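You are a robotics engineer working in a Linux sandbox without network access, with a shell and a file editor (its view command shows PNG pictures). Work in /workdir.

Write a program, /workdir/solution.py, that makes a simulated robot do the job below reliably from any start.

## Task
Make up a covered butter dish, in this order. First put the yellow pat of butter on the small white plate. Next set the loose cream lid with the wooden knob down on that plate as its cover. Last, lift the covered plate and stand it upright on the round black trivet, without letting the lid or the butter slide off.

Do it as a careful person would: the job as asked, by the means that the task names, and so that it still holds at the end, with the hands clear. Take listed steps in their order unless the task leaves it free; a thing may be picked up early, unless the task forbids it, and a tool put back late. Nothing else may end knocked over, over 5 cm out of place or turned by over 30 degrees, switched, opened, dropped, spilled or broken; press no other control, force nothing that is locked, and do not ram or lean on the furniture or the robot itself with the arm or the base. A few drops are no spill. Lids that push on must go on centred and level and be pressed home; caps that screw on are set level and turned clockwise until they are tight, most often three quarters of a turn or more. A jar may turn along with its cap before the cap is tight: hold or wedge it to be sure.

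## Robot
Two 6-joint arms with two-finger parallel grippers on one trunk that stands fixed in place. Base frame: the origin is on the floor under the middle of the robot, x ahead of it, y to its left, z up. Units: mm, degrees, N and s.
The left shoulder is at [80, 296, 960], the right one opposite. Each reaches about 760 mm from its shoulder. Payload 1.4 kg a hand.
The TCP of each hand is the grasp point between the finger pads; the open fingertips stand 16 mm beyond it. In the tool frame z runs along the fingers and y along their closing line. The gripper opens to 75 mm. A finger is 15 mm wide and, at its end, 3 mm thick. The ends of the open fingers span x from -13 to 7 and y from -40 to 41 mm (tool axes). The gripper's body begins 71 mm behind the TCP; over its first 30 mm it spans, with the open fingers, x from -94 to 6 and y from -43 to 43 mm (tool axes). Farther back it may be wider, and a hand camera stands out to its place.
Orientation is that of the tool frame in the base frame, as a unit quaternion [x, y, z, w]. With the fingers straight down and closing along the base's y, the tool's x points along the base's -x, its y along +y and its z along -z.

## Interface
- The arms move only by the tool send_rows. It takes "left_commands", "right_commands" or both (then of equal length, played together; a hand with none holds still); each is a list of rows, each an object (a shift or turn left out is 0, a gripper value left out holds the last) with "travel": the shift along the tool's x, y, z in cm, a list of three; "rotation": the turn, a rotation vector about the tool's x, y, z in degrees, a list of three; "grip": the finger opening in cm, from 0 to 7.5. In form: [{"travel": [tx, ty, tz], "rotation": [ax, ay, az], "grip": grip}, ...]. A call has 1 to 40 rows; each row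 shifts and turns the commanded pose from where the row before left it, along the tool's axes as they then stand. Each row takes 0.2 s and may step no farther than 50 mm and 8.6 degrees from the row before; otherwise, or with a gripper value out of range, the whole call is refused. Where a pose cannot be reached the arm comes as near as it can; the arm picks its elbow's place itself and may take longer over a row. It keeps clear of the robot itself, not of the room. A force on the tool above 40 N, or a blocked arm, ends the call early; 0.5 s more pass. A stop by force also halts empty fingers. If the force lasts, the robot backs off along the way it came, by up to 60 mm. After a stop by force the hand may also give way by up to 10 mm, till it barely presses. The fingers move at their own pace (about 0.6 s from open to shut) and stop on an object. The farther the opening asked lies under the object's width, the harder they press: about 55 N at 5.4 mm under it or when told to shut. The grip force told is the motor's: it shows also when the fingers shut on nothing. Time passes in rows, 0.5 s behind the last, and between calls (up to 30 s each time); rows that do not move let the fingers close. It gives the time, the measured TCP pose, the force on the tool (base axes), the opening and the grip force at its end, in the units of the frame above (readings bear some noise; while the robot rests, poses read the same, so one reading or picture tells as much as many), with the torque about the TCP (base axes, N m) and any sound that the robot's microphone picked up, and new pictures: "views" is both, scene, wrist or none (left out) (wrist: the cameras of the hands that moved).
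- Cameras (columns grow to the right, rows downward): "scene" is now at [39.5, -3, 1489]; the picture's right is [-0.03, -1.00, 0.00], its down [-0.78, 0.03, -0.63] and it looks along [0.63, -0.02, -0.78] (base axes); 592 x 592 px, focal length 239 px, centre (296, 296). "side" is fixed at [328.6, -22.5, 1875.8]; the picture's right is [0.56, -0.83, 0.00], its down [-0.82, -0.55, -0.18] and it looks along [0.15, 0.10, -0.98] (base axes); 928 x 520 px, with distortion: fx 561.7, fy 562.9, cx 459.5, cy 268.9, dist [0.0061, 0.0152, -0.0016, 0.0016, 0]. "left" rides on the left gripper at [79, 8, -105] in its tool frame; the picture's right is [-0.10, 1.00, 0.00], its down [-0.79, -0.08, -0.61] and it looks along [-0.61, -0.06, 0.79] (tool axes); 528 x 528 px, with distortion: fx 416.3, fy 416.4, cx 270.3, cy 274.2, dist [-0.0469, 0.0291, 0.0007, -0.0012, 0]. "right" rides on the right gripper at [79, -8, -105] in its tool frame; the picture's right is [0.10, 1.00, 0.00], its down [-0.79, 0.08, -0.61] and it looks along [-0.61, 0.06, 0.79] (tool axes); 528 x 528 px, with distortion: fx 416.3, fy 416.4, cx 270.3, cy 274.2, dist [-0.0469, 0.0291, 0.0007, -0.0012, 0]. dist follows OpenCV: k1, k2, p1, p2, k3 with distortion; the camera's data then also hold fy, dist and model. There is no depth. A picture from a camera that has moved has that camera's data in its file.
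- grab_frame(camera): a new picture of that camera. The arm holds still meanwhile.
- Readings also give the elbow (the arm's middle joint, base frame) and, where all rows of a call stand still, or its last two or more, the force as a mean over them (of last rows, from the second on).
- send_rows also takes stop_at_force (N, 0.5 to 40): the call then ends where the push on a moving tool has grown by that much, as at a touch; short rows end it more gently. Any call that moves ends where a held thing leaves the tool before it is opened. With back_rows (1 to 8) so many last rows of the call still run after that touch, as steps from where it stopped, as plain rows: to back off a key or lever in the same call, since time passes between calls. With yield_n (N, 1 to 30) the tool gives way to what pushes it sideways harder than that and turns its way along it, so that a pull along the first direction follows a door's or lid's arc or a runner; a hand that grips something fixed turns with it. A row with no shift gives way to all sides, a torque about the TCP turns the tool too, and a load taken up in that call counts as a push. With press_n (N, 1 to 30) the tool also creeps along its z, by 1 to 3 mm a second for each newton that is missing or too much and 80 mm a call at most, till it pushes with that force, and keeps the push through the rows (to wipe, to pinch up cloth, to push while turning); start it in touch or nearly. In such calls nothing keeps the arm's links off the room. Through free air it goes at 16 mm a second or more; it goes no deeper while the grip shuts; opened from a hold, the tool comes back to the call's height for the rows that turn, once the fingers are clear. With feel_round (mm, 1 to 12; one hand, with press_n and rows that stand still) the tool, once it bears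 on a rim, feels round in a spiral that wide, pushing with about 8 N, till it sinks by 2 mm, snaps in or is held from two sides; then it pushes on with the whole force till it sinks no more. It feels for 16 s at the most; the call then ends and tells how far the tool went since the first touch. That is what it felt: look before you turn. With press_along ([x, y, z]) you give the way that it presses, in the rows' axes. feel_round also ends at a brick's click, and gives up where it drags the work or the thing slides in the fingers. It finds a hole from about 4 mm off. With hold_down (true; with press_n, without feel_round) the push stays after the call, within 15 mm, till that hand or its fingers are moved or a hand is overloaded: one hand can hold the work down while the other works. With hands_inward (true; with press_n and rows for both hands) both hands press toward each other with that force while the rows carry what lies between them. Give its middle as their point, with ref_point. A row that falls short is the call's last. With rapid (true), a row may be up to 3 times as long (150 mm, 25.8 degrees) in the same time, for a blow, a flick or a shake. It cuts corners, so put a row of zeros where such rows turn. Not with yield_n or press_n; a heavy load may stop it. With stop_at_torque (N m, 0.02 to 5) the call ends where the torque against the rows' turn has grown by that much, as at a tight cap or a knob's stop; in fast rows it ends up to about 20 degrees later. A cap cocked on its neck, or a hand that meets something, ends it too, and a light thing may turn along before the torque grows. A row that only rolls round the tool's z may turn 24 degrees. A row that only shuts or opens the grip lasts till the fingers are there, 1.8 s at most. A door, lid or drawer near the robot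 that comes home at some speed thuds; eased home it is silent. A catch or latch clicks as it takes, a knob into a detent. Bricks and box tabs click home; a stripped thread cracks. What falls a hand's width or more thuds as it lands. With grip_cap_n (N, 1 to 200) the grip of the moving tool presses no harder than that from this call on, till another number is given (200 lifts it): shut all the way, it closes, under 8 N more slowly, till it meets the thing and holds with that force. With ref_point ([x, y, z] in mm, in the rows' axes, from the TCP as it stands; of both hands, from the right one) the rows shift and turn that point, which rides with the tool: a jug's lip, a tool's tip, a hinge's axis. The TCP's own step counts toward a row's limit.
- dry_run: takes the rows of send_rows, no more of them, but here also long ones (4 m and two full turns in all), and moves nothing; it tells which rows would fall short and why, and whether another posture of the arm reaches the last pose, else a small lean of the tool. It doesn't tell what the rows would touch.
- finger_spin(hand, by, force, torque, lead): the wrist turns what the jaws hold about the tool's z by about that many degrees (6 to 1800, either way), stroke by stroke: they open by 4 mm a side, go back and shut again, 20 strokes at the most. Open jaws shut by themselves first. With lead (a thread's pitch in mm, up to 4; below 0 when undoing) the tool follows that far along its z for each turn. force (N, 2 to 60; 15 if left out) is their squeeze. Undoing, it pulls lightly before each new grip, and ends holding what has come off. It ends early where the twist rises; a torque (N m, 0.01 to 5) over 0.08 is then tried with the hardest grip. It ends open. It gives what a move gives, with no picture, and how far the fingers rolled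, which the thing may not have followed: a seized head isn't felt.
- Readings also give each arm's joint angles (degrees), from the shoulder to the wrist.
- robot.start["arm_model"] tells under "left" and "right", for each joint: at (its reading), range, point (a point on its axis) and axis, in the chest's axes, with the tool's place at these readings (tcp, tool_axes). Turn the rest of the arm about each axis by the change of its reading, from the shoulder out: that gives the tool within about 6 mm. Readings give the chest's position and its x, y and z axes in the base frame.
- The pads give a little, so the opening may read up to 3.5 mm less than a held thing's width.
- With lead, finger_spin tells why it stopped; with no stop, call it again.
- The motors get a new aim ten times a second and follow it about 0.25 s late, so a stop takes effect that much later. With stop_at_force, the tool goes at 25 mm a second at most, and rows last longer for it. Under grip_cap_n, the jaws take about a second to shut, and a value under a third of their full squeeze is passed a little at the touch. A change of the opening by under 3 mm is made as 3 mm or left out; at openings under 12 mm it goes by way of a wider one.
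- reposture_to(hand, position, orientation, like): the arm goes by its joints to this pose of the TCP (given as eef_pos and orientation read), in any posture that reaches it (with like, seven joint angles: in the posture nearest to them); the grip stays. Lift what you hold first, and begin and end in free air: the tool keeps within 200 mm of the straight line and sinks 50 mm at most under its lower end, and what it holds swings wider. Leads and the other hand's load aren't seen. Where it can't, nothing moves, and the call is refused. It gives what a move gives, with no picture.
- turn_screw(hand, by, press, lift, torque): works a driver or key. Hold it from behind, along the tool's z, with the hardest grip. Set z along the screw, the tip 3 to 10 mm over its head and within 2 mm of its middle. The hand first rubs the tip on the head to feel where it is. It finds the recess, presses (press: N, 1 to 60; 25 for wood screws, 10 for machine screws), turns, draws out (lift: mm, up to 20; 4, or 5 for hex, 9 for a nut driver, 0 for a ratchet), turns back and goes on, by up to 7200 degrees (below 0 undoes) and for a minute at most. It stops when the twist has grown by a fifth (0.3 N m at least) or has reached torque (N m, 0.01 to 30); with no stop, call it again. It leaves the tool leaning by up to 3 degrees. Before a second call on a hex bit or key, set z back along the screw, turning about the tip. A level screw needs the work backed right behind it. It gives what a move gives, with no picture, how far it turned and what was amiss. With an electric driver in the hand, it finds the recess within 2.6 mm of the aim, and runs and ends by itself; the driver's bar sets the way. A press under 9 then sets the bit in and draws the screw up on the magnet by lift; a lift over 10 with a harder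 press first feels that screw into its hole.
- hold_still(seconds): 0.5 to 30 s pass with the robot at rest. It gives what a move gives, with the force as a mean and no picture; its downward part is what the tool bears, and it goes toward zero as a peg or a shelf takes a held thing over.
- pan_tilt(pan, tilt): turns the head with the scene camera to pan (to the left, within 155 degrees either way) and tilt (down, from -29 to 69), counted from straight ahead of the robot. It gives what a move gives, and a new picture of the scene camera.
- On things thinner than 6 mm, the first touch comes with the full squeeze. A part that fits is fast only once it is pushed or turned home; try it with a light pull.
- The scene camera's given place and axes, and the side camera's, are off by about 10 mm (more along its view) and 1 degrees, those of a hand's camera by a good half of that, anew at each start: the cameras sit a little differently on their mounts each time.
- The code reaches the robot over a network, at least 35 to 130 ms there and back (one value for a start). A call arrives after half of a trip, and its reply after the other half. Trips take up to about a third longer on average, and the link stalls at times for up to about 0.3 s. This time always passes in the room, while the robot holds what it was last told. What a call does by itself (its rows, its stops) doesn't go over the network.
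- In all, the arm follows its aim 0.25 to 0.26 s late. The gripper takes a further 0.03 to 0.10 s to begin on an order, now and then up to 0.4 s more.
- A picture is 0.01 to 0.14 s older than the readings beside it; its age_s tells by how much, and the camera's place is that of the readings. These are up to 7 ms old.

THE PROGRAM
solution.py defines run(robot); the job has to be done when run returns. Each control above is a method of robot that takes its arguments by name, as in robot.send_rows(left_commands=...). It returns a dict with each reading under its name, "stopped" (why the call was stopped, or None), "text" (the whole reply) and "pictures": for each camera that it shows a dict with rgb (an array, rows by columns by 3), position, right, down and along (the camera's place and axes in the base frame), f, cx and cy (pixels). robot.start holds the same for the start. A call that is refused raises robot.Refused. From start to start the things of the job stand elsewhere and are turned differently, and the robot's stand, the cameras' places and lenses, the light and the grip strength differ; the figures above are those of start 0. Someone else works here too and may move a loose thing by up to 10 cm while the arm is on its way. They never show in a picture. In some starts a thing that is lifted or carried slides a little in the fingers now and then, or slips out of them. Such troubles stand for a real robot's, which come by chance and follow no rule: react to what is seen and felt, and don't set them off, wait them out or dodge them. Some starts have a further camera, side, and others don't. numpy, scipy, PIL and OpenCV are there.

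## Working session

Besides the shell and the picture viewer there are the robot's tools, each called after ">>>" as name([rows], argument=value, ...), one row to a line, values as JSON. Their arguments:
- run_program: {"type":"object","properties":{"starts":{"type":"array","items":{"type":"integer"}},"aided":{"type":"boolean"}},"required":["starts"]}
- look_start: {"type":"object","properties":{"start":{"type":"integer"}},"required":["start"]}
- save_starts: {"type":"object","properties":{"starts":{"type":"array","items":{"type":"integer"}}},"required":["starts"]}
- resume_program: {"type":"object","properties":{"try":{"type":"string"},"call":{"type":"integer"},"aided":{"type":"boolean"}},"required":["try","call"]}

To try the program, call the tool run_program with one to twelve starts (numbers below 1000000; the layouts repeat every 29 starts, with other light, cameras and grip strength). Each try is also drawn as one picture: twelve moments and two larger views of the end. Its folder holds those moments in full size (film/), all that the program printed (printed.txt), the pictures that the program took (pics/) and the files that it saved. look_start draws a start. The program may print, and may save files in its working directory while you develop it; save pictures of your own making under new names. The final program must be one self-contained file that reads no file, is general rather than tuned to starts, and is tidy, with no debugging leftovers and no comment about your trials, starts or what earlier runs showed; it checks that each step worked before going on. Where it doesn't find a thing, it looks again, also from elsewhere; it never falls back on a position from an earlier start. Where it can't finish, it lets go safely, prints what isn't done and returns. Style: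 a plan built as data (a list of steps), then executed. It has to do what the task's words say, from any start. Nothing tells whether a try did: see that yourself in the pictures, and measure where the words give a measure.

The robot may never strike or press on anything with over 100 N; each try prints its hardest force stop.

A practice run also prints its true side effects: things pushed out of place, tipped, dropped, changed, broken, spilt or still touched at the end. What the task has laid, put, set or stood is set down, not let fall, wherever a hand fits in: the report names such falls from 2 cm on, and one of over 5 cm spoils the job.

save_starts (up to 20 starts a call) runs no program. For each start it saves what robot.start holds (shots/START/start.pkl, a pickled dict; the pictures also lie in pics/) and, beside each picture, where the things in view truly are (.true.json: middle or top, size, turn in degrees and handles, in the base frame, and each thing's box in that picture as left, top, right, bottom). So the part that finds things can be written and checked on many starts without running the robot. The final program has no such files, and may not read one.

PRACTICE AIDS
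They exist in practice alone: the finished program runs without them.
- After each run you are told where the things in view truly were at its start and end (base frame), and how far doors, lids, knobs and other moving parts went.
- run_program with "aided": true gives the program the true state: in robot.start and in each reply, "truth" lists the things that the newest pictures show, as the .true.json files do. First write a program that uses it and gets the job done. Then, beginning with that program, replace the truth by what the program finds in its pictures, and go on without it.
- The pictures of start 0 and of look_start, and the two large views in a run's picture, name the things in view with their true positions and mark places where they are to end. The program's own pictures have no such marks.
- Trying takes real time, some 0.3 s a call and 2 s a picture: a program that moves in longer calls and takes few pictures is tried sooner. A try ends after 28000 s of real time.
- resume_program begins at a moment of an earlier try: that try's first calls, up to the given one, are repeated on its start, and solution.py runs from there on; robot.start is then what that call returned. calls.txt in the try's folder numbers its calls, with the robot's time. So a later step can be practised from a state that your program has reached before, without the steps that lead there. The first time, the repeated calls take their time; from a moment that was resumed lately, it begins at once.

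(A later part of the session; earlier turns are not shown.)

```bash
cd /workdir/dev; cat src/f_job.py
```

```text
# ---------------------------------------------------------------- carrying it out

# Balls that hold the hand, in the tool frame: x, y, z and radius.
BODY = np.array([[86, 0, -114, 17], [-16, 22, -88, 22], [-16, -22, -88, 22], [-44, 0, -150, 45]])
TIPS = np.array([[0, 38, 8, 8], [0, -38, 8, 8], [-8, 44, -30, 16], [-8, -44, -30, 16]])
# Radii on the plate, and the heights of its face there.
BOWL = (44, 55, 78, 84, 88), (6, 13.5, 20, 20, -20)
LEAST_SCORE = {'trivet': 0.6, 'plate': 0.52, 'lid': 0.48, 'butter': 0.5}
ORDER = ['lid', 'plate', 'butter', 'trivet']    # in which they are looked for
OVER_BUTTER, OVER_PLATE = 100, 135              # a lid this near the plate's middle may lie over these
SURVEYS = [(0, 48), (18, 52), (-18, 52)]        # the head's pan and tilt


@dataclass
class Cargo:
    """What a hand holds."""
    arm: Arm
    step: Step
    taken: Pose             # of the tool as the fingers shut
    seat: Pose              # of the thing in the tool frame then
    hold: Pose              # of the thing in the tool frame now
    riders: dict            # their poses in the thing's frame
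    watched: bool = False   # whether the other hand's camera has seen the thing where this arm has it

    @property
    def origin(self):
        return self.taken.apply(self.seat.p)

    @property
    def pose(self):
        return self.arm.pose @ self.hold

    @property
    def gripped(self):
        return self.step.held[0] < self.arm.opening < self.step.held[1]

    @property
    def shape(self):
        """The thing's parts; a plate's include the lid on it."""
        cover = SHAPES['lid'] if 'lid' in self.riders else []
        return SHAPES[self.step.thing] + [part._replace(cloud=self.riders['lid'].apply(part.cloud)) for part in cover]

    def aloft(self, tool, level):
        """The tool pose raised or lowered until the thing's lowest point is at this level."""
        return tool.raised(level - (tool @ self.hold).apply(cloud(self.shape))[:, 2].min())

    def check(self, view):
        """See how the thing sits in the fingers: as before, unless another seat fits clearly better."""
        pose, spin = self.pose, 12 if self.step.thing == 'butter' else 1
        fit = view.refine(self.shape, pose, pose, np.diag([1.5, 1.5, 1.5, 1, 1, spin / 4]) ** 2, (8, 6, 4, 3, 2))
        swing = 8 * swings(np.eye(3), self.arm.pose.p, pose.p)
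        slide = np.r_[self.arm.pose.R * [4, 0, 4], np.zeros((3, 3))]
        spread = swing @ swing.T + slide @ slide.T + np.diag([1.5, 1.5, 1.5, 1, 1, spin]) ** 2
        slid = view.search(self.shape, [pose], spread, 12000, 10)[0]
        if slid.merit > fit.score + 0.07:
            fit = slid
        if fit.score > 0.36:
            self.hold = self.arm.pose.inverse() @ fit.pose
        if not self.gripped:
            raise Setback(f'the {self.step.thing} is not in the fingers')


class Job:
    """Carries out a plan: one hand works while the other hand's camera watches."""

    def __init__(self, robot):
        self.robot, self.chart = robot, Chart()
        self.head = Head(robot, self.chart)
        self.arms = [Arm(robot, self.chart, side) for side in SIDES]
        self.cargo = None
        self.overview = None    # the head camera's latest view
        self.homes = {}         # where each thing was first seen
        self.doubted = set()    # supports that were looked for anew because the hand cameras lost them
        self.tries = Counter()  # of each arm since the last good grip
        self.done = Counter()   # how often each step was carried out
        self.covered = False    # whether the lid may be hiding the butter

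    # Seeing

    def riders(self, name):
        """What stands on a thing, with its pose in that thing's frame."""
        return {other: self.chart.pose(name).inverse() @ self.chart.pose(other)
                for other, (support, within, _) in RESTS.items()
                if support == name == 'plate' and self.chart.gap(other, name) < within}

    def find(self, eye, view, name, places=None):
        """The fit of a thing where it is charted, or else near the given places; None if there is none."""
        near, view.pose = places is None, eye.camera
        seeds = [self.chart.pose(name)] if near else [self.chart.resting(name, np.array(place)) for place in places]
        spread = self.chart.spread(eye, name if near else None, seeds[len(seeds) // 2].p)
        wander, tipping = (3, 4 if name in self.chart.askew else 1) if near else (35, 2)
        spread += np.diag([wander, wander, 3 * tipping, tipping, tipping, 0]) ** 2
        sure = np.trace(spread[:3, :3]) < 15 ** 2
        least = LEAST_SCORE[name] - 0.1 * sure + 0.12 * (name not in self.homes)
        fits = seek(view, name, seeds, spread, quick=sure)

        def credible(fit):
            plain = fit.width > 80 and (sure or near and fit.score > 0.7)
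            return fit.score > least and (plain or view.coloured_like(SHAPES[name], fit.pose))

        found = next(filter(credible, fits), None)
        best = found or fits[0]
        return self.chart.may_lean(name, best.pose.p[:2]) and seek_leaning(view, name, best) or found

    def find_moved(self, eye, view, name):
        """The fit of a thing that has been shifted, if its charted place is plainly empty; otherwise None."""
        old = self.chart.pose(name)
        if np.trace(self.chart.spread(eye, name, old.p)[:3, :3]) > 18 ** 2 or not view.exposes(SHAPES[name], old):
            return None
        fit = self.find(eye, view, name, old.p[:2] + list(product((-80, 0, 80), repeat=2)))
        rests = fit and (fit.pose.tilt() < 5 or self.chart.may_lean(name, fit.pose.p[:2]))
        return fit if rests and apart(fit.pose, old) < 125 else None

    def sight(self, eye, view, name, moved=True, along=()):
        """Find a charted thing again. It may have been moved with what it bears; a lid then shows where to."""
        along = {*along, *self.riders(name)}
        if 'lid' in along:
            along.remove('lid')
            if 'lid' not in view.sought:
                self.sight(eye, view, 'lid', moved, {name, *along})
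        before = self.chart[name].copy()
        fit = self.find(eye, view, name) or moved and self.find_moved(eye, view, name)
        if fit:
            self.chart.note(eye, name, fit)
            shift = self.chart[name] - before
            if norm(shift) > 12:
                for other in along:
                    self.chart.put(other, self.chart.pose(other).nudged(np.r_[shift, np.zeros(4)]), 4)
        view.pose = eye.camera
        view.hide(self.chart.pose(name).apply(cloud(SHAPES[name])), 4)
        view.sought.add(name)
        return bool(fit)

    def watch(self, arm, name):
        """See a thing from the hand. If it is not there, it has been moved or the arm's errors were misjudged."""
        if not self.sight(arm, arm.look(), name):
            arm.unlearn()
            raise Setback(f'the {name} is not where it was')

    def under_cover(self, name):
        """Whether a thing may be out of sight because another one stands over it."""
        if name == 'butter':
            return self.covered and self.chart.gap('lid', 'plate') < OVER_BUTTER
        return name == 'trivet' and self.chart.gap('plate', 'trivet') < 45

    def scan(self, eye, view, names):
        """Chart those of the things that a picture shows: near their last places, or at first anywhere."""
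        bases = np.array([arm.kinematics.base[:2] for arm in self.arms])
        grid = [place for place in product(range(360, 880, 85), range(-595, 600, 85))
                if norm(bases - place).min() < 820]
        first, fits = eye.camera, {}
        for name in ORDER:
            known = name in self.homes
            places = self.chart[name] + list(product(range(-160, 161, 80), repeat=2)) if known else grid
            searches = [None, places] if name in self.chart.askew else [places, None] if known else [places]
            fit = fits[name] = next(filter(None, (self.find(eye, view, name, where) for where in searches)), None)
            if fit and (name != 'plate' or fits['lid'] and apart(fit.pose, fits['lid'].pose) < 45):
                view.hide(fit.pose.apply(cloud(SHAPES[name])), 1)
        found = [name for name in SHAPES if fits[name] and name in names]
        for name in found:
            self.chart.note(eye, name, fits[name]._replace(pose=eye.camera @ first.inverse() @ fits[name].pose))
            self.homes.setdefault(name, self.chart[name].copy())
        view.pose = eye.camera
        return found

    def peer(self, name):
        """Look for a thing with the hand cameras: where it was, or else all along the counter."""
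        for place in [self.chart[name]] if name in self.homes else product([600], (100, -100, 380, -380)):
            point = np.array([*place, self.chart.counter])
            arm = self.nearer(point)
            arm.grip(75)
            arm.face(point, point)
            found = self.scan(arm, arm.look(), [name])
            arm.park()
            if found:
                return True
        return False

    def survey(self):
        """With the arms out of the way, find every thing anew."""
        for arm in self.arms:
            arm.park()
        missing = ORDER
        for pan, tilt in SURVEYS:
            if not all(map(self.under_cover, missing)):
                self.overview = self.head.look(pan, tilt)
                found = self.scan(self.head, self.overview, missing)
                missing = [name for name in missing if name not in found]
        for name in missing:
            if not (self.under_cover(name) or self.peer(name)):
                raise Setback(f'cannot see the {name}')
        if 'butter' in missing and self.under_cover('butter'):
            self.chart.put('butter', self.chart.pose('plate'), 4)

    def nearer(self, point):
        return min(self.arms, key=lambda arm: norm(point - arm.kinematics.base))

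    def other(self, arm):
        return self.arms[1 - self.arms.index(arm)]

    def post_watcher(self, eye, step):
        """Have the idle hand's camera face the place where the thing is to go, and get its bearings."""
        eye.grip(75)
        eye.face(self.site(step), self.chart.pose(step.thing).p)
        view = eye.look()
        seen = [name for name in ('lid', 'plate', 'trivet') if self.sight(eye, view, name, moved=False)]
        if not seen:
            eye.unlearn()
        if step.onto not in seen:
            self.sight(eye, eye.look(), step.onto)

    def watch_cargo(self):
        """See how the thing sits in the fingers and where it is to go; tell whether that place was seen."""
        cargo = self.cargo
        arm, step, eye = cargo.arm, cargo.step, self.other(cargo.arm)
        near = arm.look()
        cargo.check(near)
        if cargo.pose.tilt() > (cargo.taken @ cargo.seat).tilt() + step.droop:
            cargo.hold = cargo.seat
            if norm(cargo.pose.p - self.site(step)) > step.within:
                raise Setback(f'the {step.thing} has tipped in the fingers')
        if not step.onto:
            return True
        far = eye.look()
        for *centre, radius in BODY:
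            far.hide(arm.pose.apply(centre) + radius * unit(rounded_block((2, 2, 2), 1) - UP))
        for finger in fingers(arm.opening):
            far.hide(arm.pose.apply(finger), 1)
        distant = apart(cargo.pose, self.chart.pose(step.onto)) > 170
        if not distant:
            fit = far.search(cargo.shape, [cargo.pose], np.diag([7., 7, 7, 2, 2, 2]) ** 2)[0]
            if fit.score > 0.45 and self.chart.note_held(eye, arm, step.thing, cargo.pose, fit):
                cargo.watched = True
        for view, camera in ((far, eye.camera), (near, arm.camera)):
            view.pose = camera
            view.hide(cargo.pose.apply(cloud(cargo.shape)))
        seen = (distant or cargo.watched) and self.sight(eye, far, step.onto)
        return seen or self.sight(arm, near, step.onto, moved=False)

    # Choosing poses

    def site(self, step):
        """Where the thing's base is to come."""
        return self.chart.resting(step.thing, self.chart[step.onto] if step.onto else np.array(step.spot)).p

    def room(self, name, spots):
        """The least gap between a thing at each of these spots and the other things."""
        others = [other for other in SHAPES if other in self.chart and other not in (name, *self.riders(name))]
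        return np.min([norm(spots - self.chart[other]) - EXTENTS[other][0] for other in others], 0) - EXTENTS[name][0]

    def free_spot(self, name, arms):
        """A bare spot among the things' first places, as near as can be to the given arms."""
        shares = np.array([s for s in product(range(7), repeat=len(self.homes)) if sum(s) == 6]) / 6
        spots = np.c_[shares @ list(self.homes.values()), np.full(len(shares), self.chart.counter)]
        radius, view = EXTENTS[name][0], self.overview
        disc = rings([(share * (radius + 10), 0) for share in (.3, .6, .8, 1)], 24)
        pixels = view.project(spots[:, None] + disc)
        colours, shown = view.sample(pixels), view.shows(pixels)
        odd = np.any(np.abs(colours - np.median(colours[shown], 0)) > [.45, .08, .06], -1) & shown
        costs = 3000 * odd.mean(1) + np.max([norm((spots - arm.kinematics.base)[:, :2]) for arm in arms], 0)
        costs += 30 * np.maximum(30 - self.room(name, spots[:, :2]), 0)
        return spots[costs.argmin(), :2]

    def refuge(self):
        """The tool pose that sets the cargo down on the first free spot along the way back."""
        cargo = self.cargo
        spots = np.linspace(cargo.pose.p, cargo.origin, 15)[:, :2]
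        for spot in spots[self.room(cargo.step.thing, spots) > 15]:
            tool = self.landing(cargo.arm, cargo.step.aside(spot), cargo.hold)[1]
            if tool is not None:
                return tool
        return cargo.taken

    def clearance(self, tool, step):
        """The least gap between the hand and the counter or a thing that the step does not touch."""
        gaps = [np.min(tool.apply(BODY[:, :3])[:, 2] - BODY[:, 3]) - self.chart.counter]
        for name in SHAPES:
            if name in self.chart and name not in (step.thing, *step.riders):
                touched = self.chart.gap(name, STEPS[step.thing].onto) < 45
                balls = BODY if touched else np.r_[BODY, TIPS]
                x, y, z = (tool.apply(balls[:, :3]) - self.chart.pose(name).p).T
                radius, height = EXTENTS[name]
                gaps.append(np.min(np.maximum(np.hypot(x, y) - radius, z - height) - balls[:, 3]))
        return min(gaps)

    def graze(self, tool, step):
        """The cost of the plate's rim being in the way of the fingertips, or of the camera's sight of them."""
        if step.thing == 'plate':
            return 0
        tips = [7, 0, 16] + np.outer((-1, 1, 0), [0, step.stations[0] / 2 + 3, 0])
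        lines = np.linspace(tips, tips + [[0, 0, -50], [0, 0, -50], [72, 0, -121]], 25)
        points = (self.chart.pose('plate').inverse() @ tool).apply(lines)
        depth = np.max(np.interp(norm(points[..., :2]), *BOWL) - points[..., 2])
        return np.inf if depth > 8 else max(depth, 0) ** 2

    def strain(self, arm, step, tool):
        """The cost of working at a pose; it is infinite where the arm cannot."""
        margin = min(map(arm.margin, (tool, tool.raised(step.height))))
        clearance = self.clearance(tool, step)
        if margin < 3 or clearance < 0:
            return np.inf
        return 0.012 * max(40 - margin, 0) ** 2 + 0.1 * max(18 - clearance, 0) ** 2

    def landing(self, arm, step, hold):
        """The cost and the tool pose for setting a held thing down."""
        point = self.site(step)
        bearing = arm.kinematics.bearing(point)
        out, best = toward(bearing), (np.inf, None)
        for share, skew in product((0, .5, -.5, 1, -1), (0, -15, 15, -30, 30, -45, 45)):
            short, lean = share * np.array(step.leeway)
            R = turn(lean * np.cross(out, UP)) @ turn((bearing + skew - heading(hold.R[2])) * UP)
            tool, cost = Pose(point - short * out, R) @ hold.inverse(), 12 * abs(share) + 0.15 * abs(skew)
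            if cost < best[0]:
                best = cheapest([best, (cost + self.strain(arm, step, tool), tool)])
        return best

    def grasp(self, step, arms):
        """The arm and the tool pose that best serve both taking the thing and setting it down."""
        pose, best = self.chart.pose(step.thing), (np.inf, None, None)
        yaw = heading((pose.tipping().inverse() @ pose).R[:, 0])
        for arm in arms:
            for cost, grip in step.grips(yaw, arm.kinematics.bearing(pose.p), SIDES[arm.name]):
                tool = pose.tipping() @ grip
                cost += self.strain(arm, step, tool) + self.graze(tool, step)
                cost += 0.1 * norm(tool.minus(arm.pose)[3:]) if len(arms) == 1 else 25 * self.tries[arm]
                if cost < best[0] and arm.margin(tool.backed(45)) > 0:
                    cost += self.landing(arm, step, tool.inverse() @ pose)[0]
                    best = cheapest([best, (cost, arm, tool)])
        if best[1] is None:
            raise Setback(f'no arm can reach far enough to {step.words}')
        return best[1:]

    # Handling

    def lookout(self, arm, tool):
        """A pose over and short of a grip, from which the hand camera sees the thing."""
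        poses = [tool.backed(back).raised(up) for back, up in ((110, 15), (90, 25), (70, 35), (50, 45), (45, 20))]
        poses = [pose.raised(max(self.chart.counter + arm.CRUISE - pose.p[2], 0)) for pose in poses]
        return next((pose for pose in poses if arm.margin(pose) > 3), poses[-1])

    def approach(self, arm, step, tool):
        """Bring the open fingers round a thing by eye; false where it has been moved meanwhile."""
        first = self.chart.pose(step.thing)

        def goal():
            pose = self.chart.pose(step.thing)
            yaw = (heading(pose.R[:, 0]) - heading(first.R[:, 0]) + 45) % 90 - 45
            return Pose(pose.p, turn(yaw * UP) @ first.R) @ first.inverse() @ tool

        for back, opening in step.stations.items():
            far = back == max(step.stations)
            if abs(opening - arm.opening) > 3:
                arm.grip(opening)
            arm.settle(goal().backed(back + 7), 5, 25 if far else 8, tries=1 if far else 2)
            arm.settle(goal().backed(back), 5 if far else 2, 12 if far else 5, tries=4)
            self.watch(arm, step.thing)
            if norm(goal().backed(back).p - arm.pose.p) > (18 if back > 20 else 7):
                return False
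        arm.settle(goal(), 2.5, 5, tries=3)
        return norm(goal().p - arm.pose.p) < 5

    def take(self, step):
        """Grip the step's thing, and check by the opening that it is between the fingers."""
        arm, tool = self.grasp(step, self.arms)
        self.tries[arm] += 1
        if step.onto:
            self.post_watcher(self.other(arm), step)
        arm.grip(max(40, *step.stations.values()))
        if step.onto and step.scout:
            arm.move(self.lookout(arm, self.landing(arm, step, tool.inverse() @ self.chart.pose(step.thing))[1]))
            self.watch(arm, step.onto)
        for _ in range(4):
            arm.move(self.lookout(arm, tool))
            before = self.chart.pose(step.thing)
            self.watch(arm, step.thing)
            tool = self.grasp(step, [arm])[1]
            if apart(before, self.chart.pose(step.thing)) < 30:
                if self.approach(arm, step, tool):
                    break
                arm.move(arm.pose.backed(30), 12)
                tool = self.grasp(step, [arm])[1]
        else:
            raise Setback(f'cannot bring the fingers round the {step.thing}')
        seat = arm.pose.inverse() @ self.chart.pose(step.thing)
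        self.cargo = Cargo(arm, step, arm.pose, seat, seat, self.riders(step.thing))
        for name in (step.thing, *self.cargo.riders):
            self.chart.forget(name)
        arm.grip(0, step.squeeze)
        if not self.cargo.gripped:
            raise Setback(f'the fingers missed the {step.thing}')
        arm.load = step.mass, self.cargo.hold.p
        self.tries.clear()

    def level(self, goal):
        """The lowest level at which the cargo and the hand pass clear of everything on the way to a goal."""
        cargo = self.cargo
        arm, step = cargo.arm, cargo.step
        way = [arm.between(arm.pose, goal, share) for share in np.linspace(0, 1, 12)]
        levels = max(self.chart.counter + step.height, cargo.origin[2] + 15) + np.arange(0, 32, 8)
        for level in levels:
            tools = [cargo.aloft(tool, level) for tool in way]
            if all(self.clearance(tool, step) > 14 and arm.margin(tool) > 0 for tool in tools):
                return level
        return levels[0]

    def carry(self):
        """Bring the cargo over its place by eye, and set it down."""
        cargo = self.cargo
        arm, step = cargo.arm, cargo.step

        def landing():
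            for hold in (cargo.hold, cargo.seat):
                tool = self.landing(arm, step, hold)[1]
                if tool is not None:
                    return tool
            raise Setback(f'the place for the {step.thing} is out of reach')

        level = self.level(landing())
        for _ in range(16):
            arm.settle(cargo.aloft(arm.pose, level), 5, step.pace / 2, tries=3)
            seen = self.watch_cargo()
            goal = cargo.aloft(landing(), level)
            left = apart(goal, arm.pose)
            if left < 8:
                break
            arm.move(cargo.aloft(arm.between(arm.pose, goal, 1 / np.ceil(left / step.stride)), level), step.pace)
        if not seen and step.onto not in self.doubted:
            self.doubted.add(step.onto)
            self.other(arm).unlearn()
            raise Setback(f'the {step.onto} is not where it was')
        arm.settle(landing().raised(11), 2.5, 6)
        self.watch_cargo()
        if apart(landing(), arm.pose) > 15:
            raise Setback(f'the {step.onto} has been moved')
        arm.set_down(landing())

    def release(self):
        """Open the fingers, draw them off and see where the thing stands."""
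        cargo = self.cargo
        arm, step, pose, tool = cargo.arm, cargo.step, cargo.pose, cargo.arm.pose
        arm.load = arm.EMPTY
        arm.grip(min(arm.opening + 16, step.stations[0]))
        self.cargo = None
        self.chart.put(step.thing, pose, 5)
        for name, seat in cargo.riders.items():
            self.chart.put(name, pose @ seat, 5)
        arm.settle(tool, 3, 8, tries=3)
        arm.move(tool.backed(35), 8)
        arm.move(self.lookout(arm, tool), 20)
        view = arm.look()
        for name in filter(None, (step.thing, step.onto)):
            self.sight(arm, view, name, moved=False)

    def recover(self):
        """After a setback: put down what is still held, and let go."""
        cargo = self.cargo
        if not cargo:
            return
        arm, pace, cargo.hold = cargo.arm, cargo.step.pace, cargo.seat
        try:
            arm.send([{}] * 6)
            if cargo.gripped:
                tool = self.refuge()
                if apart(arm.pose, tool) > 10:
                    level = self.level(tool)
                    arm.settle(cargo.aloft(arm.pose, level), 4, pace / 2, tries=2)
                    arm.move(cargo.aloft(tool, level), pace)
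                arm.set_down(tool)
        finally:
            self.release()

    # The course of the job

    def undone(self, plan):
        """The steps still to do. None is redone for a trifle once it was done twice, or a later one is done."""
        left, later = [], False
        for step in reversed(plan):
            grace = 6 * (later or self.done[step.words] > 1)
            if (self.chart.gap(step.thing, step.onto) < step.within + grace
                    and self.chart.pose(step.thing).tilt() < step.slant + grace):
                later = True
            else:
                left.insert(0, step)
        return left

    def detours(self, name, arms):
        """A step that sets a thing aside near the given arms, unless it is there already."""
        spot = self.free_spot(name, arms)
        return [STEPS[name].aside(spot)] if norm(spot - self.chart[name]) > 40 else []

    def prepare(self, step):
        """The step, or what has to come first: levelling or clearing the plate, or bringing a thing within reach."""
        gap = self.chart.gap('lid', 'plate')
        if self.chart.pose('plate').tilt() > STEPS['plate'].slant:
            options = []
        elif step.thing == 'butter' and gap < OVER_PLATE or step.thing == 'lid' and gap < OVER_BUTTER:
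            arm = self.nearer(self.chart.pose('lid').p)
            options = self.detours('lid', [arm]) + self.detours('lid', [self.other(arm)])
        else:
            options = [step] + self.detours(step.thing, self.arms)
        for option in options + self.detours('plate', self.arms):
            try:
                self.grasp(option, self.arms)
                return option
            except Setback:
                continue
        raise Setback(f'no arm can reach far enough to {step.words}')

    def execute(self, plan, rounds=22):
        """Look, do the first step that is not yet done, and look again."""
        left = plan
        for spare_rounds in reversed(range(rounds)):
            try:
                self.recover()
                self.survey()
                left = self.undone(plan)
                if not left or spare_rounds < 2 or any(arm.knocks > 1 for arm in self.arms):
                    break
                step = self.prepare(left[0])
                self.take(step)
                self.covered = self.covered or step is STEPS['lid']
                self.carry()
                self.release()
                self.done[step.words] += 1
            except (Setback, self.robot.Refused) as setback:
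                print('Setback:', setback)
        print('Not done: ' + '; '.join(step.words for step in left) if left else 'The covered dish is on the trivet.')


def run(robot):
    Job(robot).execute(PLAN)
```

```bash
cd /workdir/dev; cat src/a_geo.py src/c_chart.py src/d_arm.py src/e_plan.py; cat build.sh
```

```text
"""Make up a covered butter dish: butter on the plate, lid on the plate, plate on the trivet.

PLAN lists the steps and Job carries them out, looking over the counter after each one.
The things are found by fitting their outlines to the pictures of the head and hand cameras.
Every fit also corrects the arms' joint readings. Units are mm, degrees and N.
"""
from collections import Counter
from dataclasses import dataclass, replace
from itertools import product
from typing import Callable, NamedTuple

import cv2
import numpy as np
from scipy.spatial.transform import Rotation

UP = np.array([0., 0., 1.])
SIDES = {'left': 1, 'right': -1}


class Setback(Exception):
    """A step did not go as planned and has to be begun again."""


# ---------------------------------------------------------------- geometry

def turn(vector):
    """The matrix of a rotation vector."""
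    return cv2.Rodrigues(np.radians(np.asarray(vector, float)))[0]


def turn_vector(R):
    return Rotation.from_matrix(R).as_rotvec(degrees=True)


def norm(v):
    return np.linalg.norm(v, axis=-1)


def unit(v):
    return v / np.maximum(norm(v), 1e-9)[..., None]


def wrap(angle):
    return (angle + 180) % 360 - 180


def heading(v):
    return np.degrees(np.arctan2(v[1], v[0]))


def toward(yaw):
    return turn(yaw * UP)[:, 0]


def facing(yaw, lean, roll=0):
    """Tool axes with the fingers leaning from straight down toward the heading yaw."""
    return turn(yaw * UP) @ turn([0, -lean, 0]) @ np.diag([-1., 1., -1.]) @ turn(roll * UP)


class Pose(NamedTuple):
    p: np.ndarray
    R: np.ndarray

    def __matmul__(self, other):
        return Pose(self.p + self.R @ other.p, self.R @ other.R)

    def inverse(self):
        return Pose(-self.R.T @ self.p, self.R.T)

    def apply(self, points):
        return np.asarray(points) @ self.R.T + self.p

    def raised(self, height):
        return Pose(self.p + height * UP, self.R)

    def backed(self, distance):
        return Pose(self.p - distance * self.R[:, 2], self.R)

    def nudged(self, step):
        return Pose(self.p + step[:3], turn(step[3:]) @ self.R)

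    def minus(self, other):
        return np.r_[self.p - other.p, turn_vector(self.R @ other.R.T)]

    def tilt(self):
        return np.degrees(np.arccos(np.clip(self.R[2, 2], -1, 1)))

    def tipping(self):
        """The pose without its turn about its own axis."""
        return Pose(self.p, turn(self.tilt() * unit(np.cross(UP, self.R[:, 2]))))


def cheapest(choices):
    return min(choices, key=lambda choice: choice[0])


def upright(position, yaw=0):
    return Pose(np.asarray(position, float), turn(yaw * UP))


def apart(a, b):
    return norm((a.p - b.p)[:2])


class Kinematics:
    """One arm: base yaw, three pitch joints, wrist yaw and wrist roll."""

    def __init__(self, start, side):
        model, used = start['arm_model'][side], [0, 1, 3, 4, 5, 6]
        chest = Pose(np.array(start['chest position']), np.array(start['chest axes']).T)
        self.at, self.limits = np.array(model['at'])[used], np.array(model['range'])[used]
        self.points = points = chest.apply(model['point'])[used]
        self.axes = axes = unit(np.array(model['axis'])[used] @ chest.R.T)
        self.tool = Pose(chest.apply(model['tcp']),
                         Rotation.from_matrix(chest.R @ np.array(model['tool_axes']).T).as_matrix())
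        along = np.linalg.lstsq(np.c_[axes[4], -axes[5]], points[5] - points[4], rcond=None)[0]
        wrist = points[5] + along[1] * axes[5]
        self.wrist = self.tool.inverse().apply(wrist)
        self.base = points[0] * [1, 1, 0]
        self.shoulder = np.array([norm((points[1] - self.base)[:2]), points[1][2]])
        self.links = norm(np.diff([*points[1:4], wrist], axis=0))
        across = np.cross(UP, toward(self.bearing(wrist)))
        z = self.tool.R[:, 2]
        self.signs = np.sign(np.sum(axes * [UP, across, across, across, np.cross(z, across), z], 1))
        self.zero = self.at - self.signs * self.angles(self.tool)

    def bearing(self, point):
        return heading(point - self.base)

    def angles(self, pose):
        """The joint angles for a tool pose, counted from an arm that points straight up."""
        wrist = pose.apply(self.wrist) - self.base
        out, (x, y, z) = unit(wrist * [1, 1, 0]), pose.R.T
        pitch = np.arctan2(z @ out, z[2])
        upper, fore, hand = self.links
        r, h = [wrist @ out, wrist[2]] - self.shoulder - hand * np.array([np.sin(pitch), np.cos(pitch)])
        elbow = np.arccos(np.clip((r ** 2 + h ** 2 - upper ** 2 - fore ** 2) / (2 * upper * fore), -1, 1))
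        lift = np.arctan2(r, h) - np.arctan2(fore * np.sin(elbow), upper + fore * np.cos(elbow))
        under = np.cos(pitch) * out - np.sin(pitch) * UP
        rest = [lift, elbow, pitch - lift - elbow, np.arcsin(z[1] * out[0] - z[0] * out[1]),
                np.arctan2(-under @ y, under @ x)]
        return np.r_[heading(wrist), wrap(np.degrees(rest))]

    def solve(self, pose):
        return self.zero + self.signs * self.angles(pose)

    def margin(self, joints):
        """Degrees left to a stretched elbow, or three times those to a joint's limit if that is less."""
        elbow = self.signs[2] * (joints[2] - self.zero[2])
        return min(elbow - 12, 3 * np.min(np.minimum(joints - self.limits[:, 0], self.limits[:, 1] - joints)))

    def chain(self, joints):
        """The tool's pose, and each joint's axis and a point on it."""
        link, axes, points = upright([0, 0, 0]), [], []
        for axis, point, angle in zip(self.axes, self.points, joints - self.at):
            axes.append(link.R @ axis)
            points.append(link.apply(point))
            R = turn(axis * angle)
            link = link @ Pose(point - R @ point, R)
        return link @ self.tool, np.array(axes), np.array(points)

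    def pose(self, joints):
        return self.chain(joints)[0]


# ---------------------------------------------------------------- where things are

# What a thing may rest on: the support, how near its middle, and how far over its base.
RESTS = {'butter': ('plate', 60, 6), 'lid': ('plate', 70, 13.6), 'plate': ('trivet', 70, 18)}


class Chart:
    """A Kalman filter over the errors of joints and head camera, the counter's height and the things' places."""

    SLOTS = {'left': slice(0, 6), 'right': slice(6, 12), 'scene': slice(12, 18),
             **{name: slice(19 + 2 * i, 21 + 2 * i) for i, name in enumerate(SHAPES)}}
    COUNTER = 18
    STANDARD_HEIGHT = 910   # of a kitchen counter; the pictures correct it

    def __init__(self):
        self.state = np.r_[np.zeros(18), self.STANDARD_HEIGHT, np.zeros(8)]
        self.covariance = np.diag(np.r_[np.zeros(12), 7, 7, 14, [.8] * 3, 8, [500] * 8] ** 2)
        self.yaws, self.askew = {}, {}

    def __getitem__(self, slot):
        return self.state[self.SLOTS[slot]]

    def __contains__(self, name):
        return name in self.yaws

    @property
    def counter(self):
        return self.state[self.COUNTER]

    def resting(self, name, place, yaw=0):
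        """The pose that a thing has when it rests at this place."""
        support, within, rise = RESTS.get(name, (None, 0, 0))
        stacked = support in self and norm(place - self[support]) < within
        return upright([*place, self.pose(support).p[2] + rise if stacked else self.counter], yaw)

    def pose(self, name):
        return self.askew.get(name) or self.resting(name, self[name], self.yaws[name])

    def gap(self, a, b):
        return norm(self[a] - self[b]) if a in self and b in self else np.inf

    def may_lean(self, name, place):
        """Whether a thing that is carried would lie partly on another one at this place."""
        return name in RESTS and any(20 < norm(place - self[other]) < EXTENTS[name][0] + EXTENTS[other][0]
                                     for other in self.yaws if other != name)

    def put(self, name, pose, doubt):
        self.reset(name, pose.p[:2], doubt)
        self.yaws[name] = heading(pose.R[:, 0])
        self.askew.pop(name, None)

    def forget(self, name):
        self.yaws.pop(name, None)

    def reset(self, slot, values, doubt):
        rows = self.SLOTS[slot]
        self.state[rows], self.covariance[rows], self.covariance[:, rows] = values, 0, 0
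        self.loosen(slot, [doubt ** 2] * len(values))

    def loosen(self, slot, variances):
        self.covariance[self.SLOTS[slot], self.SLOTS[slot]] += np.diag(variances)

    def correct(self, H, miss, noise):
        """Take in a measurement, unless it is too far off to be believed."""
        spread = H @ self.covariance @ H.T + noise
        if miss @ np.linalg.solve(spread, miss) > 30:
            return False
        gain = np.linalg.solve(spread, H @ self.covariance).T
        self.state += gain @ miss
        self.covariance -= gain @ spread @ gain.T
        return True

    def jacobian(self, eye, name, point):
        """How the pose in which a camera sees a resting thing depends on the state."""
        H = np.zeros((6, len(self.state)))
        H[:, self.SLOTS[eye.name]] = -eye.motions(point)
        H[2, self.COUNTER] = 1
        if name:
            H[:2, self.SLOTS[name]] = np.eye(2)
        return H

    def spread(self, eye, name, point):
        """The covariance of the pose in which a camera is expected to see a thing."""
        H = self.jacobian(eye, name, point)
        return H @ self.covariance @ H.T

    @staticmethod
    def noise(eye, name, fit):
        """The covariance of a sighting. The soft, nearly square butter tells its distance poorly."""
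        ray = fit.pose.p - eye.camera.p
        noise = 0.5 * fit.covariance + np.diag([.5, .5, .7, *[.2 + 25 / fit.width] * 3]) ** 2
        noise[:3, :3] += np.outer(ray, ray) * ((2 if name == 'butter' else 0.8) / fit.width) ** 2
        return noise

    def note(self, eye, name, fit):
        """Take in a sighting: of a thing where it was, of a moved thing, or of one that lies askew."""
        H, noise = self.jacobian(eye, name, fit.pose.p)[:5], self.noise(eye, name, fit)[:5, :5]
        for moved in (False, True):
            if moved or name not in self:
                self.put(name, fit.pose, 100)
            self.loosen(name, [1, 1])
            expected = self.resting(name, self[name])
            miss = np.r_[fit.pose.p - expected.p, np.degrees(np.cross(UP, fit.pose.R[:, 2]))[:2]]
            if self.correct(H, miss, noise):
                self.yaws[name] = heading(fit.pose.R[:, 0])
                self.askew.pop(name, None)
                return
        self.put(name, fit.pose, 7)
        self.askew[name] = fit.pose

    def note_held(self, eye, arm, name, expected, fit):
        """Take in a sighting of what another arm holds; false if the two arms disagree too much."""
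        H = np.zeros((3, len(self.state)))
        H[:, self.SLOTS[arm.name]] = arm.motions(expected.p)[:3]
        H[:, self.SLOTS[eye.name]] = -eye.motions(expected.p)[:3]
        return self.correct(H, fit.pose.p - expected.p, 2 * self.noise(eye, name, fit)[:3, :3] + np.eye(3))


def swings(axes, pivots, point):
    """The shift and turn at a point for one degree about each axis."""
    return np.r_[np.radians(np.cross(axes, point - pivots)).T, axes.T]


# ---------------------------------------------------------------- head and arms

class Head:
    """The scene camera on its pan and tilt joints."""

    name = 'scene'

    def __init__(self, robot, chart):
        self.robot, self.chart = robot, chart
        self.given = given_pose(robot.start['pictures'][self.name])

    @property
    def camera(self):
        error = self.chart[self.name]
        return self.given @ Pose(error[:3], turn(error[3:]))

    def look(self, pan, tilt):
        picture = self.robot.pan_tilt(pan=pan, tilt=tilt)['pictures'][self.name]
        self.chart.loosen(self.name, [.2] * 3 + [.003] * 3)
        self.given = given_pose(picture)
        return View(picture, self.camera)

    def motions(self, point):
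        """How a point that rides with the camera moves with each of its charted errors."""
        axes = self.given.R
        return np.c_[np.r_[axes, np.zeros((3, 3))], swings(axes.T, self.given.p, point)]


class Arm:
    """An arm with its hand camera. Poses are true ones: the readings corrected by the chart."""

    FRICTION = np.array([.1, .03, .35, .25, .1, .15])   # degrees that a joint trails its aim
    DRAG = np.array([0, .15, 0, 0, 0, 0])               # further degrees per N m of the hand's weight
    GIVE = np.array([0, .4, .8, 4.5, 4.5, 4.5])         # degrees per N m of load, shown in the readings
    SAG = np.array([0, 0, 0, .9, .9, .9])               # degrees per N m, not shown in the readings
    HAND = 1, np.array([-44, 0, -130])                  # a mass and its centre in the tool frame
    EMPTY = 0, np.zeros(3)
    CRUISE = 95                                         # the least height over the counter for a long way

    def __init__(self, robot, chart, name):
        self.robot, self.chart, self.name = robot, chart, name
        self.kinematics = Kinematics(robot.start, name)
        self.slack, self.lead, self.load, self.knocks = np.zeros(6), np.zeros(6), self.EMPTY, 0
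        self.read(robot.start)
        self.nominal = self.reading.inverse() @ given_pose(robot.start['pictures'][name])
        self.mount, self.mount_score, self.looked_from = self.nominal, 0, self.joints
        self.unlearn()

    def unlearn(self):
        """Know no more of the joints' errors than that they mostly cancel at the fingertips."""
        self.chart.reset(self.name, np.zeros(6), 2.2)
        H = np.zeros((3, len(self.chart.state)))
        H[:, self.chart.SLOTS[self.name]] = self.motions(self.pose.p)[:3]
        self.chart.correct(H, np.zeros(3), 10 ** 2 * np.eye(3))

    def read(self, reply):
        self.reading = Pose(np.array(reply[f'{self.name}_eef_pos'], float),
                            Rotation.from_quat(reply[f'{self.name}_orientation']).as_matrix())
        self.joints = self.kinematics.solve(self.reading)
        self.opening = reply[f'{self.name}_opening']

    def torques(self, joints, *loads):
        tool, axes, pivots = self.kinematics.chain(joints)
        moments = sum(np.cross(tool.apply(centre) - pivots, -0.00981 * mass * UP) for mass, centre in loads)
        return np.sum(axes * moments, 1)

    def error(self, joints):
        """True less read joint angles: the charted errors, and the wrist's sag under hand and load."""
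        return self.chart[self.name] + self.SAG * self.torques(joints, self.HAND, self.load)

    @property
    def pose(self):
        return self.kinematics.pose(self.joints + self.error(self.joints))

    @property
    def camera(self):
        return self.pose @ self.mount

    def motions(self, point):
        """How a point that rides with the hand moves with each joint."""
        return swings(*self.kinematics.chain(self.joints)[1:], point)

    def joints_for(self, pose):
        joints = self.kinematics.solve(pose)
        return joints - self.error(joints)

    def margin(self, pose):
        joints = self.kinematics.solve(pose)
        return min(self.kinematics.margin(joints), self.kinematics.margin(joints - self.chart[self.name]))

    def send(self, rows, **options):
        reply = self.robot.send_rows(**{f'{self.name}_commands': rows}, **options)
        self.read(reply)
        if reply['stopped']:
            self.slack = self.lead = np.zeros(6)
            self.knocks += 'force' in reply['stopped']
            raise Setback(f'the {self.name} arm was stopped: {reply["stopped"]}')

    def grip(self, opening, squeeze=None):
        options = {'grip_cap_n': squeeze} if squeeze else {}
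        self.send([{'grip': opening / 10}] + [{}] * (6 if squeeze else 1), **options)

    def between(self, start, goal, share):
        """A pose on the way to a goal; the way swings round the arm's base."""
        base, bearing = self.kinematics.base, self.kinematics.bearing
        swing = wrap(bearing(goal.p) - bearing(start.p))

        def swung(pose, angle):
            return upright(base, angle) @ Pose(pose.p - base, pose.R)

        return swung(start.nudged(share * swung(goal, -swing).minus(start)), share * swing)

    def way(self, goal, pace):
        """Joint angles, row by row, that ease from here to a goal by at most pace mm a row."""
        start = self.pose
        change = np.abs(self.GIVE * self.torques(self.joints, self.load) + self.lead).max()
        for count in range(1 + int(change), 200):
            shares = np.linspace(0, 1, count + 1)
            shares = shares - 0.5 * np.sin(2 * np.pi * shares) / (2 * np.pi)
            poses = [self.between(start, goal, share) for share in shares]
            way = np.array([self.joints_for(pose) for pose in poses])
            if min(map(self.margin, poses)) < min(0, self.margin(start)):
                way = way[0] + shares[:, None] * (way[-1] - way[0])
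                poses = [self.kinematics.pose(joints) for joints in way]
            steps = np.array([b.minus(a) for a, b in zip(poses, poses[1:])])
            if max(norm(steps[:, :3]).max(), 6 * norm(steps[:, 3:]).max()) < pace:
                break
        return way - way[0] + self.joints

    def move(self, goal, pace=35):
        """Go toward a pose as far as the arm reaches, leading each joint by its friction and its load."""
        start = self.pose
        stops = (self.between(start, goal, share) for share in np.linspace(1, 0, 20, endpoint=False))
        goal = next((pose for pose in stops if self.margin(pose) > min(0, self.margin(start))), start)
        way = self.way(goal, pace)
        for first in range(0, len(way) - 1, 40):
            leg = way[first:first + 41]
            slack, aims = self.slack, [leg[0] + self.slack + self.lead]
            for before, after in zip(leg, leg[1:]):
                friction = self.FRICTION + self.DRAG * np.abs(self.torques(after, self.HAND))
                slack = np.clip(slack + 3 * (after - before), -friction, friction)
                self.lead = self.lead + np.clip(-self.GIVE * self.torques(after, self.load) - self.lead, -1.5, 1.5)
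                aims.append(after + slack + self.lead)
            poses = [self.kinematics.pose(aim) for aim in aims]
            steps = [a.inverse() @ b for a, b in zip(poses, poses[1:])]
            self.send([{'travel': (step.p / 10).tolist(), 'rotation': turn_vector(step.R).tolist()} for step in steps])
            self.slack = np.clip(aims[-1] - self.lead - self.joints, -friction, friction)

    def settle(self, goal, within, pace=12, tries=5):
        """Go to a pose and correct until the hand is within so many mm of it."""
        for _ in range(tries):
            miss = goal.minus(self.pose)
            if max(norm(miss[:3]), norm(miss[3:])) < within:
                break
            self.move(goal, pace)

    def set_down(self, goal):
        """Lower a load gently to a pose, and hand its weight over."""
        self.settle(goal.raised(6), 2, 4, tries=3)
        self.load = self.EMPTY
        self.move(goal.raised(-1), 3)

    def look(self):
        """A picture of the hand camera, with the hand's own parts marked as hidden."""
        picture = self.robot.grab_frame(camera=self.name)['pictures'][self.name]
        view = View(picture, None)
        if self.load is self.EMPTY and self.opening > 35 and self.mount_score < 0.7:
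            mount, score = fit_mount(view, self.nominal, self.opening)
            if score > self.mount_score:
                self.mount, self.mount_score = mount, score
        self.chart.loosen(self.name, 0.002 * np.abs(self.joints - self.looked_from) + 0.003)
        self.looked_from, tool = self.joints, self.pose
        view.pose = self.camera
        for finger in fingers(self.opening, np.r_[FINGER, [[-70, 0, -75], [7, 30, -65]]]):
            view.hide(tool.apply(finger))
        view.hidden[int(view.project(tool.apply([7, 0, -60]))[1]):] = 1
        return view

    def park(self):
        """Up, then out to the side, clear of the counter and of the head camera's sight."""
        sign = SIDES[self.name]
        goal = Pose(self.kinematics.base + 240 * toward(42 * sign) + 1030 * UP, facing(40 * sign, 15))
        if norm(goal.p - self.pose.p) > 40:
            rise = self.chart.counter + self.CRUISE - self.pose.p[2]
            if rise > 10:
                self.move(self.pose.raised(rise))
            self.move(goal)

    def face(self, point, source):
        """Look at a point from near the arm's base, clear of the other arm's way there from a source."""
        base, posts = self.kinematics.base, []
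        lanes = np.linspace(base * [1, -1, 0], [point, source], 12)
        for height, radius, aside in product((1110, 1060), (260, 210), range(10, 60, 10)):
            place = base + radius * toward(self.kinematics.bearing(point) + aside * SIDES[self.name]) + height * UP
            lean = np.degrees(np.arctan2(norm((point - place)[:2]) + 120, height - 880)) - 16
            post, room = Pose(place, facing(heading(point - place), lean)), norm((lanes - place)[..., :2]).min()
            posts.append((10 * max(15 - self.margin(post), 0) + max(280 - room, 0), post))
        self.move(cheapest(posts)[1])


# ---------------------------------------------------------------- the plan

def pinch(point, R, pad=(-1, 0, 7)):
    """The tool pose that has a spot of the finger pads at a point."""
    return Pose(point - R @ pad, R)


# Each kind of grip yields costs, and tool poses about a level thing at the origin.
def grips_on_block(yaw, bearing, sign):
    leans, skews = (*range(15, 50, 5), 48, 51, 54), (0, -10, 10, -20, 20)
    for higher, lean, face, skew in product((0, 3, 5), leans, range(4), skews):
        aside = wrap(yaw + 90 * face + skew - bearing)
        if abs(aside) < 50:
            yield (0.3 * abs(lean - 20) + 0.02 * skew ** 2 + 0.1 * abs(aside) + 5 * higher,
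                   pinch(max(14 + higher, lean / 3) * UP, facing(bearing + aside, lean)))


def grips_on_knob(yaw, bearing, sign):
    for lean, skew in product(range(15, 60, 5), (0, -20, 20)):
        yield 0.3 * abs(lean - 20) + 0.2 * abs(skew), pinch(40 * UP, facing(bearing + skew, lean))


def grips_on_rim(yaw, bearing, sign):
    for lean, skew in product((58, 61), (0, -15, 15, -30, 30, -45, 45)):
        rim = 20.7 * UP - 78.7 * toward(bearing + skew)
        yield lean - 58 + 0.2 * abs(skew), pinch(rim, facing(bearing + skew, lean, -90 * sign), (-2, 0, 1))


@dataclass(frozen=True)
class Step:
    """One thing to be taken, carried and set down."""
    words: str
    thing: str
    onto: str | None        # None: the spot on the counter
    within: float           # how near the support's middle the thing has to end
    slant: float            # how far it may lean there
    grips: Callable
    stations: dict          # the fingers' opening at each distance from the grip on the way in
    held: tuple             # the range of the opening with the thing between the fingers
    squeeze: float          # N
    mass: float             # kg
    height: float           # of the thing over the counter while it is carried
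    pace: float             # mm a row while it is carried
    stride: float           # mm from one look at it to the next
    droop: float            # how far it may tip while it is carried
    leeway: tuple           # how far it may be set down short (mm) and leaning (degrees)
    riders: tuple = ()      # what is carried along
    scout: bool = False     # the thing is too small to show the hand's height: look at the support first
    spot: tuple = ()

    def aside(self, spot):
        return replace(self, words=f'set the {self.thing} aside', onto=None, spot=tuple(spot))


PLAN = [
    Step('put the butter on the plate', 'butter', 'plate', within=15, slant=25, grips=grips_on_block,
         stations={45: 70, 22: 70, 0: 70}, held=(24, 58), squeeze=3.5,
         mass=0.03, height=34, pace=18, stride=130, droop=40, leeway=(5, 10), scout=True),
    Step('cover the plate with the lid', 'lid', 'plate', within=10, slant=6, grips=grips_on_knob,
         stations={45: 46, 22: 46, 0: 46}, held=(6, 25), squeeze=35,
         mass=0.08, height=42, pace=15, stride=130, droop=25, leeway=(0, 4)),
    Step('stand the covered plate on the trivet', 'plate', 'trivet', within=30, slant=6, grips=grips_on_rim,
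         stations={45: 28, 24: 28, 11: 28, 0: 16}, held=(0.5, 9), squeeze=200,
         mass=0.4, height=31, pace=9, stride=55, droop=9, leeway=(22, 0), riders=('lid', 'butter')),
]
STEPS = {step.thing: step for step in PLAN}


#!/bin/bash
cd /workdir/dev/src
if [ "$1" = final ]; then cat [a-y]_*.py > /workdir/solution.py; else cat [a-z]_*.py > /workdir/solution.py; fi
python -m py_compile /workdir/solution.py && rm -rf /workdir/__pycache__; wc -l /workdir/solution.py
```

```bash
cd /workdir/dev; cat src/z_debug.py; cat ed.py; cat brief.sh
```

```text
# ---- development harness
import builtins, pickle, time, traceback
_OUT = open('out.txt', 'w')
_LOG = []
_T = {}
np.set_printoptions(precision=1, suppress=True, linewidth=200)
def _p(*a): builtins.print(*a, file=_OUT, flush=True)
def _truth(name):
    try:
        if name == 'butter': return np.array(_T['butter pat']['centre']) - [0, 0, 11]
        if name == 'trivet':
            t = _T['trivet']; return np.array(t['top']) - [0, 0, 18] if 'top' in t else np.array(t['centre']) - [0, 0, 9]
        t = _T['side plate' if name == 'plate' else name]
        return np.array(t['centre']) - [0, 0, 10 if name == 'plate' else 22]
    except KeyError: return None
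class _Robot:
    def __init__(s, r): s._r, s.start, s.Refused, s.n, s.pic = r, r.start, r.Refused, 0, None
    def __getattr__(s, k):
        def f(**kw):
            rep = getattr(s._r, k)(**kw); s.n += 1
            d = {a: b for a, b in dict(rep).items() if a != 'text'}
            _LOG.append(('call', s.n, k, kw, d))
            if rep.get('truth') and rep.get('pictures'):
                _T.clear(); _T.update({x['name']: x for x in rep['truth']})
            odd = [(a, b) for a, b in d.items() if 'reach' in a or 'sound' in a or (a == 'stopped' and b)]
            if odd: _p(s.n, '   !!', odd)
            s.last = rep if 'left_eef_pos' in rep else getattr(s, 'last', None)
            return rep
        return f
def _wrap(cls, name):
    def deco(fn):
        orig = getattr(cls, name)
        setattr(cls, name, lambda self, *a, **k: fn(orig, self, *a, **k))
    return deco
@_wrap(Arm, 'move')
def _(orig, self, goal, *a, **k):
    d = goal.p - self.pose.p
    try: orig(self, goal, *a, **k)
    finally:
        r = _R.last; h = self.name; Z = turn(-self.kinematics.bearing(goal.p) * UP); e = self.pose.minus(goal)
        _p(_R.n, ' move', h[0], goal.p.round().astype(int), 'by', (Z @ d).round().astype(int), 'err', Z @ e[:3], f'{norm(e[3:]):.1f}', 'F', Z @ r[h + '_ft_force'], 'w', self.opening, f'm{self.margin(goal):.0f}')
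@_wrap(Arm, 'grip')
def _(orig, self, *a, **k):
    orig(self, *a, **k); _p(_R.n, ' grip', a, self.opening, _R.last[self.name + '_gripper_force'], 't', _R.last['time_s'])
def _name(shape): return [n for n in SHAPES if SHAPES[n][0] is shape[0]][0]
@_wrap(View, 'search')
def _(orig, self, shape, seeds, spread, *a, **k):
    fits = orig(self, shape, seeds, spread, *a, **k); name = _name(shape)
    _LOG.append(('search', _R.n, name, tuple(self.pose), [(tuple(f.pose), f.score) for f in fits[:3]], np.packbits(self.hidden), [tuple(x) for x in seeds], spread, [p.cloud for p in shape]))
    t = _truth(name); f = fits[0]
    _p(_R.n, '   fit', name, len(seeds), f'{f.score:.2f}', '' if self.coloured_like(shape, f.pose) else 'COLOUR ' + ' '.join(str((100 * np.r_[self.tint(p, f.pose)]).round().astype(int)) for p in shape), f.pose.p, f'tilt {f.pose.tilt():.1f}', '' if t is None else f'-true {f.pose.p - t}')
    return fits
@_wrap(Chart, 'note')
def _(orig, self, eye, name, fit):
    before = self.pose(name).p if name in self else None
    orig(self, eye, name, fit); t = _truth(name)
    _p(_R.n, '   note', name, f'{fit.score:.2f}', self.pose(name).p, 'ASKEW' if name in self.askew else '', '' if before is None else f'inn {fit.pose.p - before} {fit.pose.tilt():.1f}', '' if t is None else f'-true {self.pose(name).p - t}', 'err', self[eye.name])
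@_wrap(Chart, 'note_held')
def _(orig, self, eye, arm, name, expected, fit):
    a = arm.pose.p; out = orig(self, eye, arm, name, expected, fit)
    _p(_R.n, '   held', f'{fit.score:.2f}', 'inn', fit.pose.p - expected.p, 'shift', arm.pose.p - a)
    return out
for _n in ('take', 'carry', 'release', 'survey'):
    def _mk(n):
        @_wrap(Job, n)
        def _(orig, self, *a, **k):
            _p(_R.n, '==', n, [getattr(x, 'words', '') for x in a]); return orig(self, *a, **k)
    _mk(_n)
@_wrap(Job, 'grasp')
def _(orig, self, step, arms, *a, **k):
    t = time.process_time(); out = orig(self, step, arms, *a, **k); arm, tool = out[:2]
    _p(_R.n, '  grasp', arm.name, tool.p, f'lean {180 - tool.tilt():.0f} skew {wrap(heading(tool.R[:, 2]) - arm.kinematics.bearing(tool.p)):.0f} m{arm.margin(tool):.0f} clear {self.clearance(tool, step):.0f} graze {self.graze(tool, step):.0f} cpu {time.process_time() - t:.1f}')
    return out
@_wrap(Job, 'watch_cargo')
def _(orig, self, *a, **k):
    out = orig(self, *a, **k); c = self.cargo; t = _truth(c.step.thing); tt = _T.get({'plate': 'side plate'}.get(c.step.thing, c.step.thing), {}).get('tilt')
    _p(_R.n, '   hold', c.hold.p, 'up', c.hold.R[:, 2] * 57.3, 'at', c.pose.p, f'tilt {c.pose.tilt():.1f} ({tt})', '' if t is None else f'-true {c.pose.p - t}', out)
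    return out
_DROPS = {}
_DROPS = {} #DROPS
@_wrap(Job, 'carry')
def _(orig, self):
    key = [tuple(int(x) for x in (t.get('top') or t['centre'])[:2]) for t in self.robot.start.get('truth') or [] if t['name'] == 'trivet']
    c = self.cargo; thing, dist = _DROPS.get(key[0] if key else None, (None, 0))
    if thing != c.step.thing or not c.step.onto: return orig(self)
    arm = c.arm
    def move(goal, *a, **k):
        far = lambda tool: norm(((tool @ c.hold).p - self.site(c.step))[:2])
        if far(goal) > dist: return Arm.move(arm, goal, *a, **k)
        del _DROPS[key[0]]
        Arm.move(arm, next(p for p in (arm.between(arm.pose, goal, s) for s in np.linspace(0, 1, 50)) if far(p) <= dist), *a, **k)
        arm.grip(min(arm.opening + 24, 75)); raise Setback('HARNESS let go')
    arm.move = move
    try: orig(self)
    finally: del arm.move
_RESUME = None #RESUME
_run = run
def print(*a): _p('PRINT', *a); builtins.print(*a)
def run(robot):
    global _R
    _R = _Robot(robot)
    if robot.start['time_s'] > 10:
        _R.start = pickle.loads(_RESUME[0]); init = Job.__init__
        def again(self, r):
            init(self, r); rep = r.hold_still(seconds=0.5); self.covered = True
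            for arm in self.arms: arm.read(rep)
            for k, (home, now) in _RESUME[1].items(): self.homes[k] = np.array(home, float); self.chart.put(k, upright([*now, 910]), 20)
        Job.__init__ = again
    try: _run(_R)
    except Exception: _p(traceback.format_exc()); builtins.print('EXC', traceback.format_exc().splitlines()[-1])
    finally: pickle.dump({'start': robot.start, 'log': _LOG}, open('log.pkl', 'wb'))
def sub(path, old, new):
    path='/workdir/dev/src/'+path; s=open(path).read(); assert s.count(old)==1,(path,old,s.count(old)); open(path,'w').write(s.replace(old,new))
def span(path, a, b, new):
    path='/workdir/dev/src/'+path; s=open(path).read(); assert s.count(a)==1,(a,s.count(a)); i=s.index(a); j=s.index(b,i) if b else len(s); open(path,'w').write(s[:i]+new+s[j:])
G,V,C,A,P,J,D='a_geo.py b_vision.py c_chart.py d_arm.py e_plan.py f_job.py z_debug.py'.split()
#!/bin/bash
# usage: brief.sh run pattern
sed 's/  */ /g; s/\[ /[/g; s/ \]/]/g; s/ err \[[^]]*\]$//' /workdir/runs/$1/out.txt | grep -E "$2" | cut -c1-${3:-170}
```

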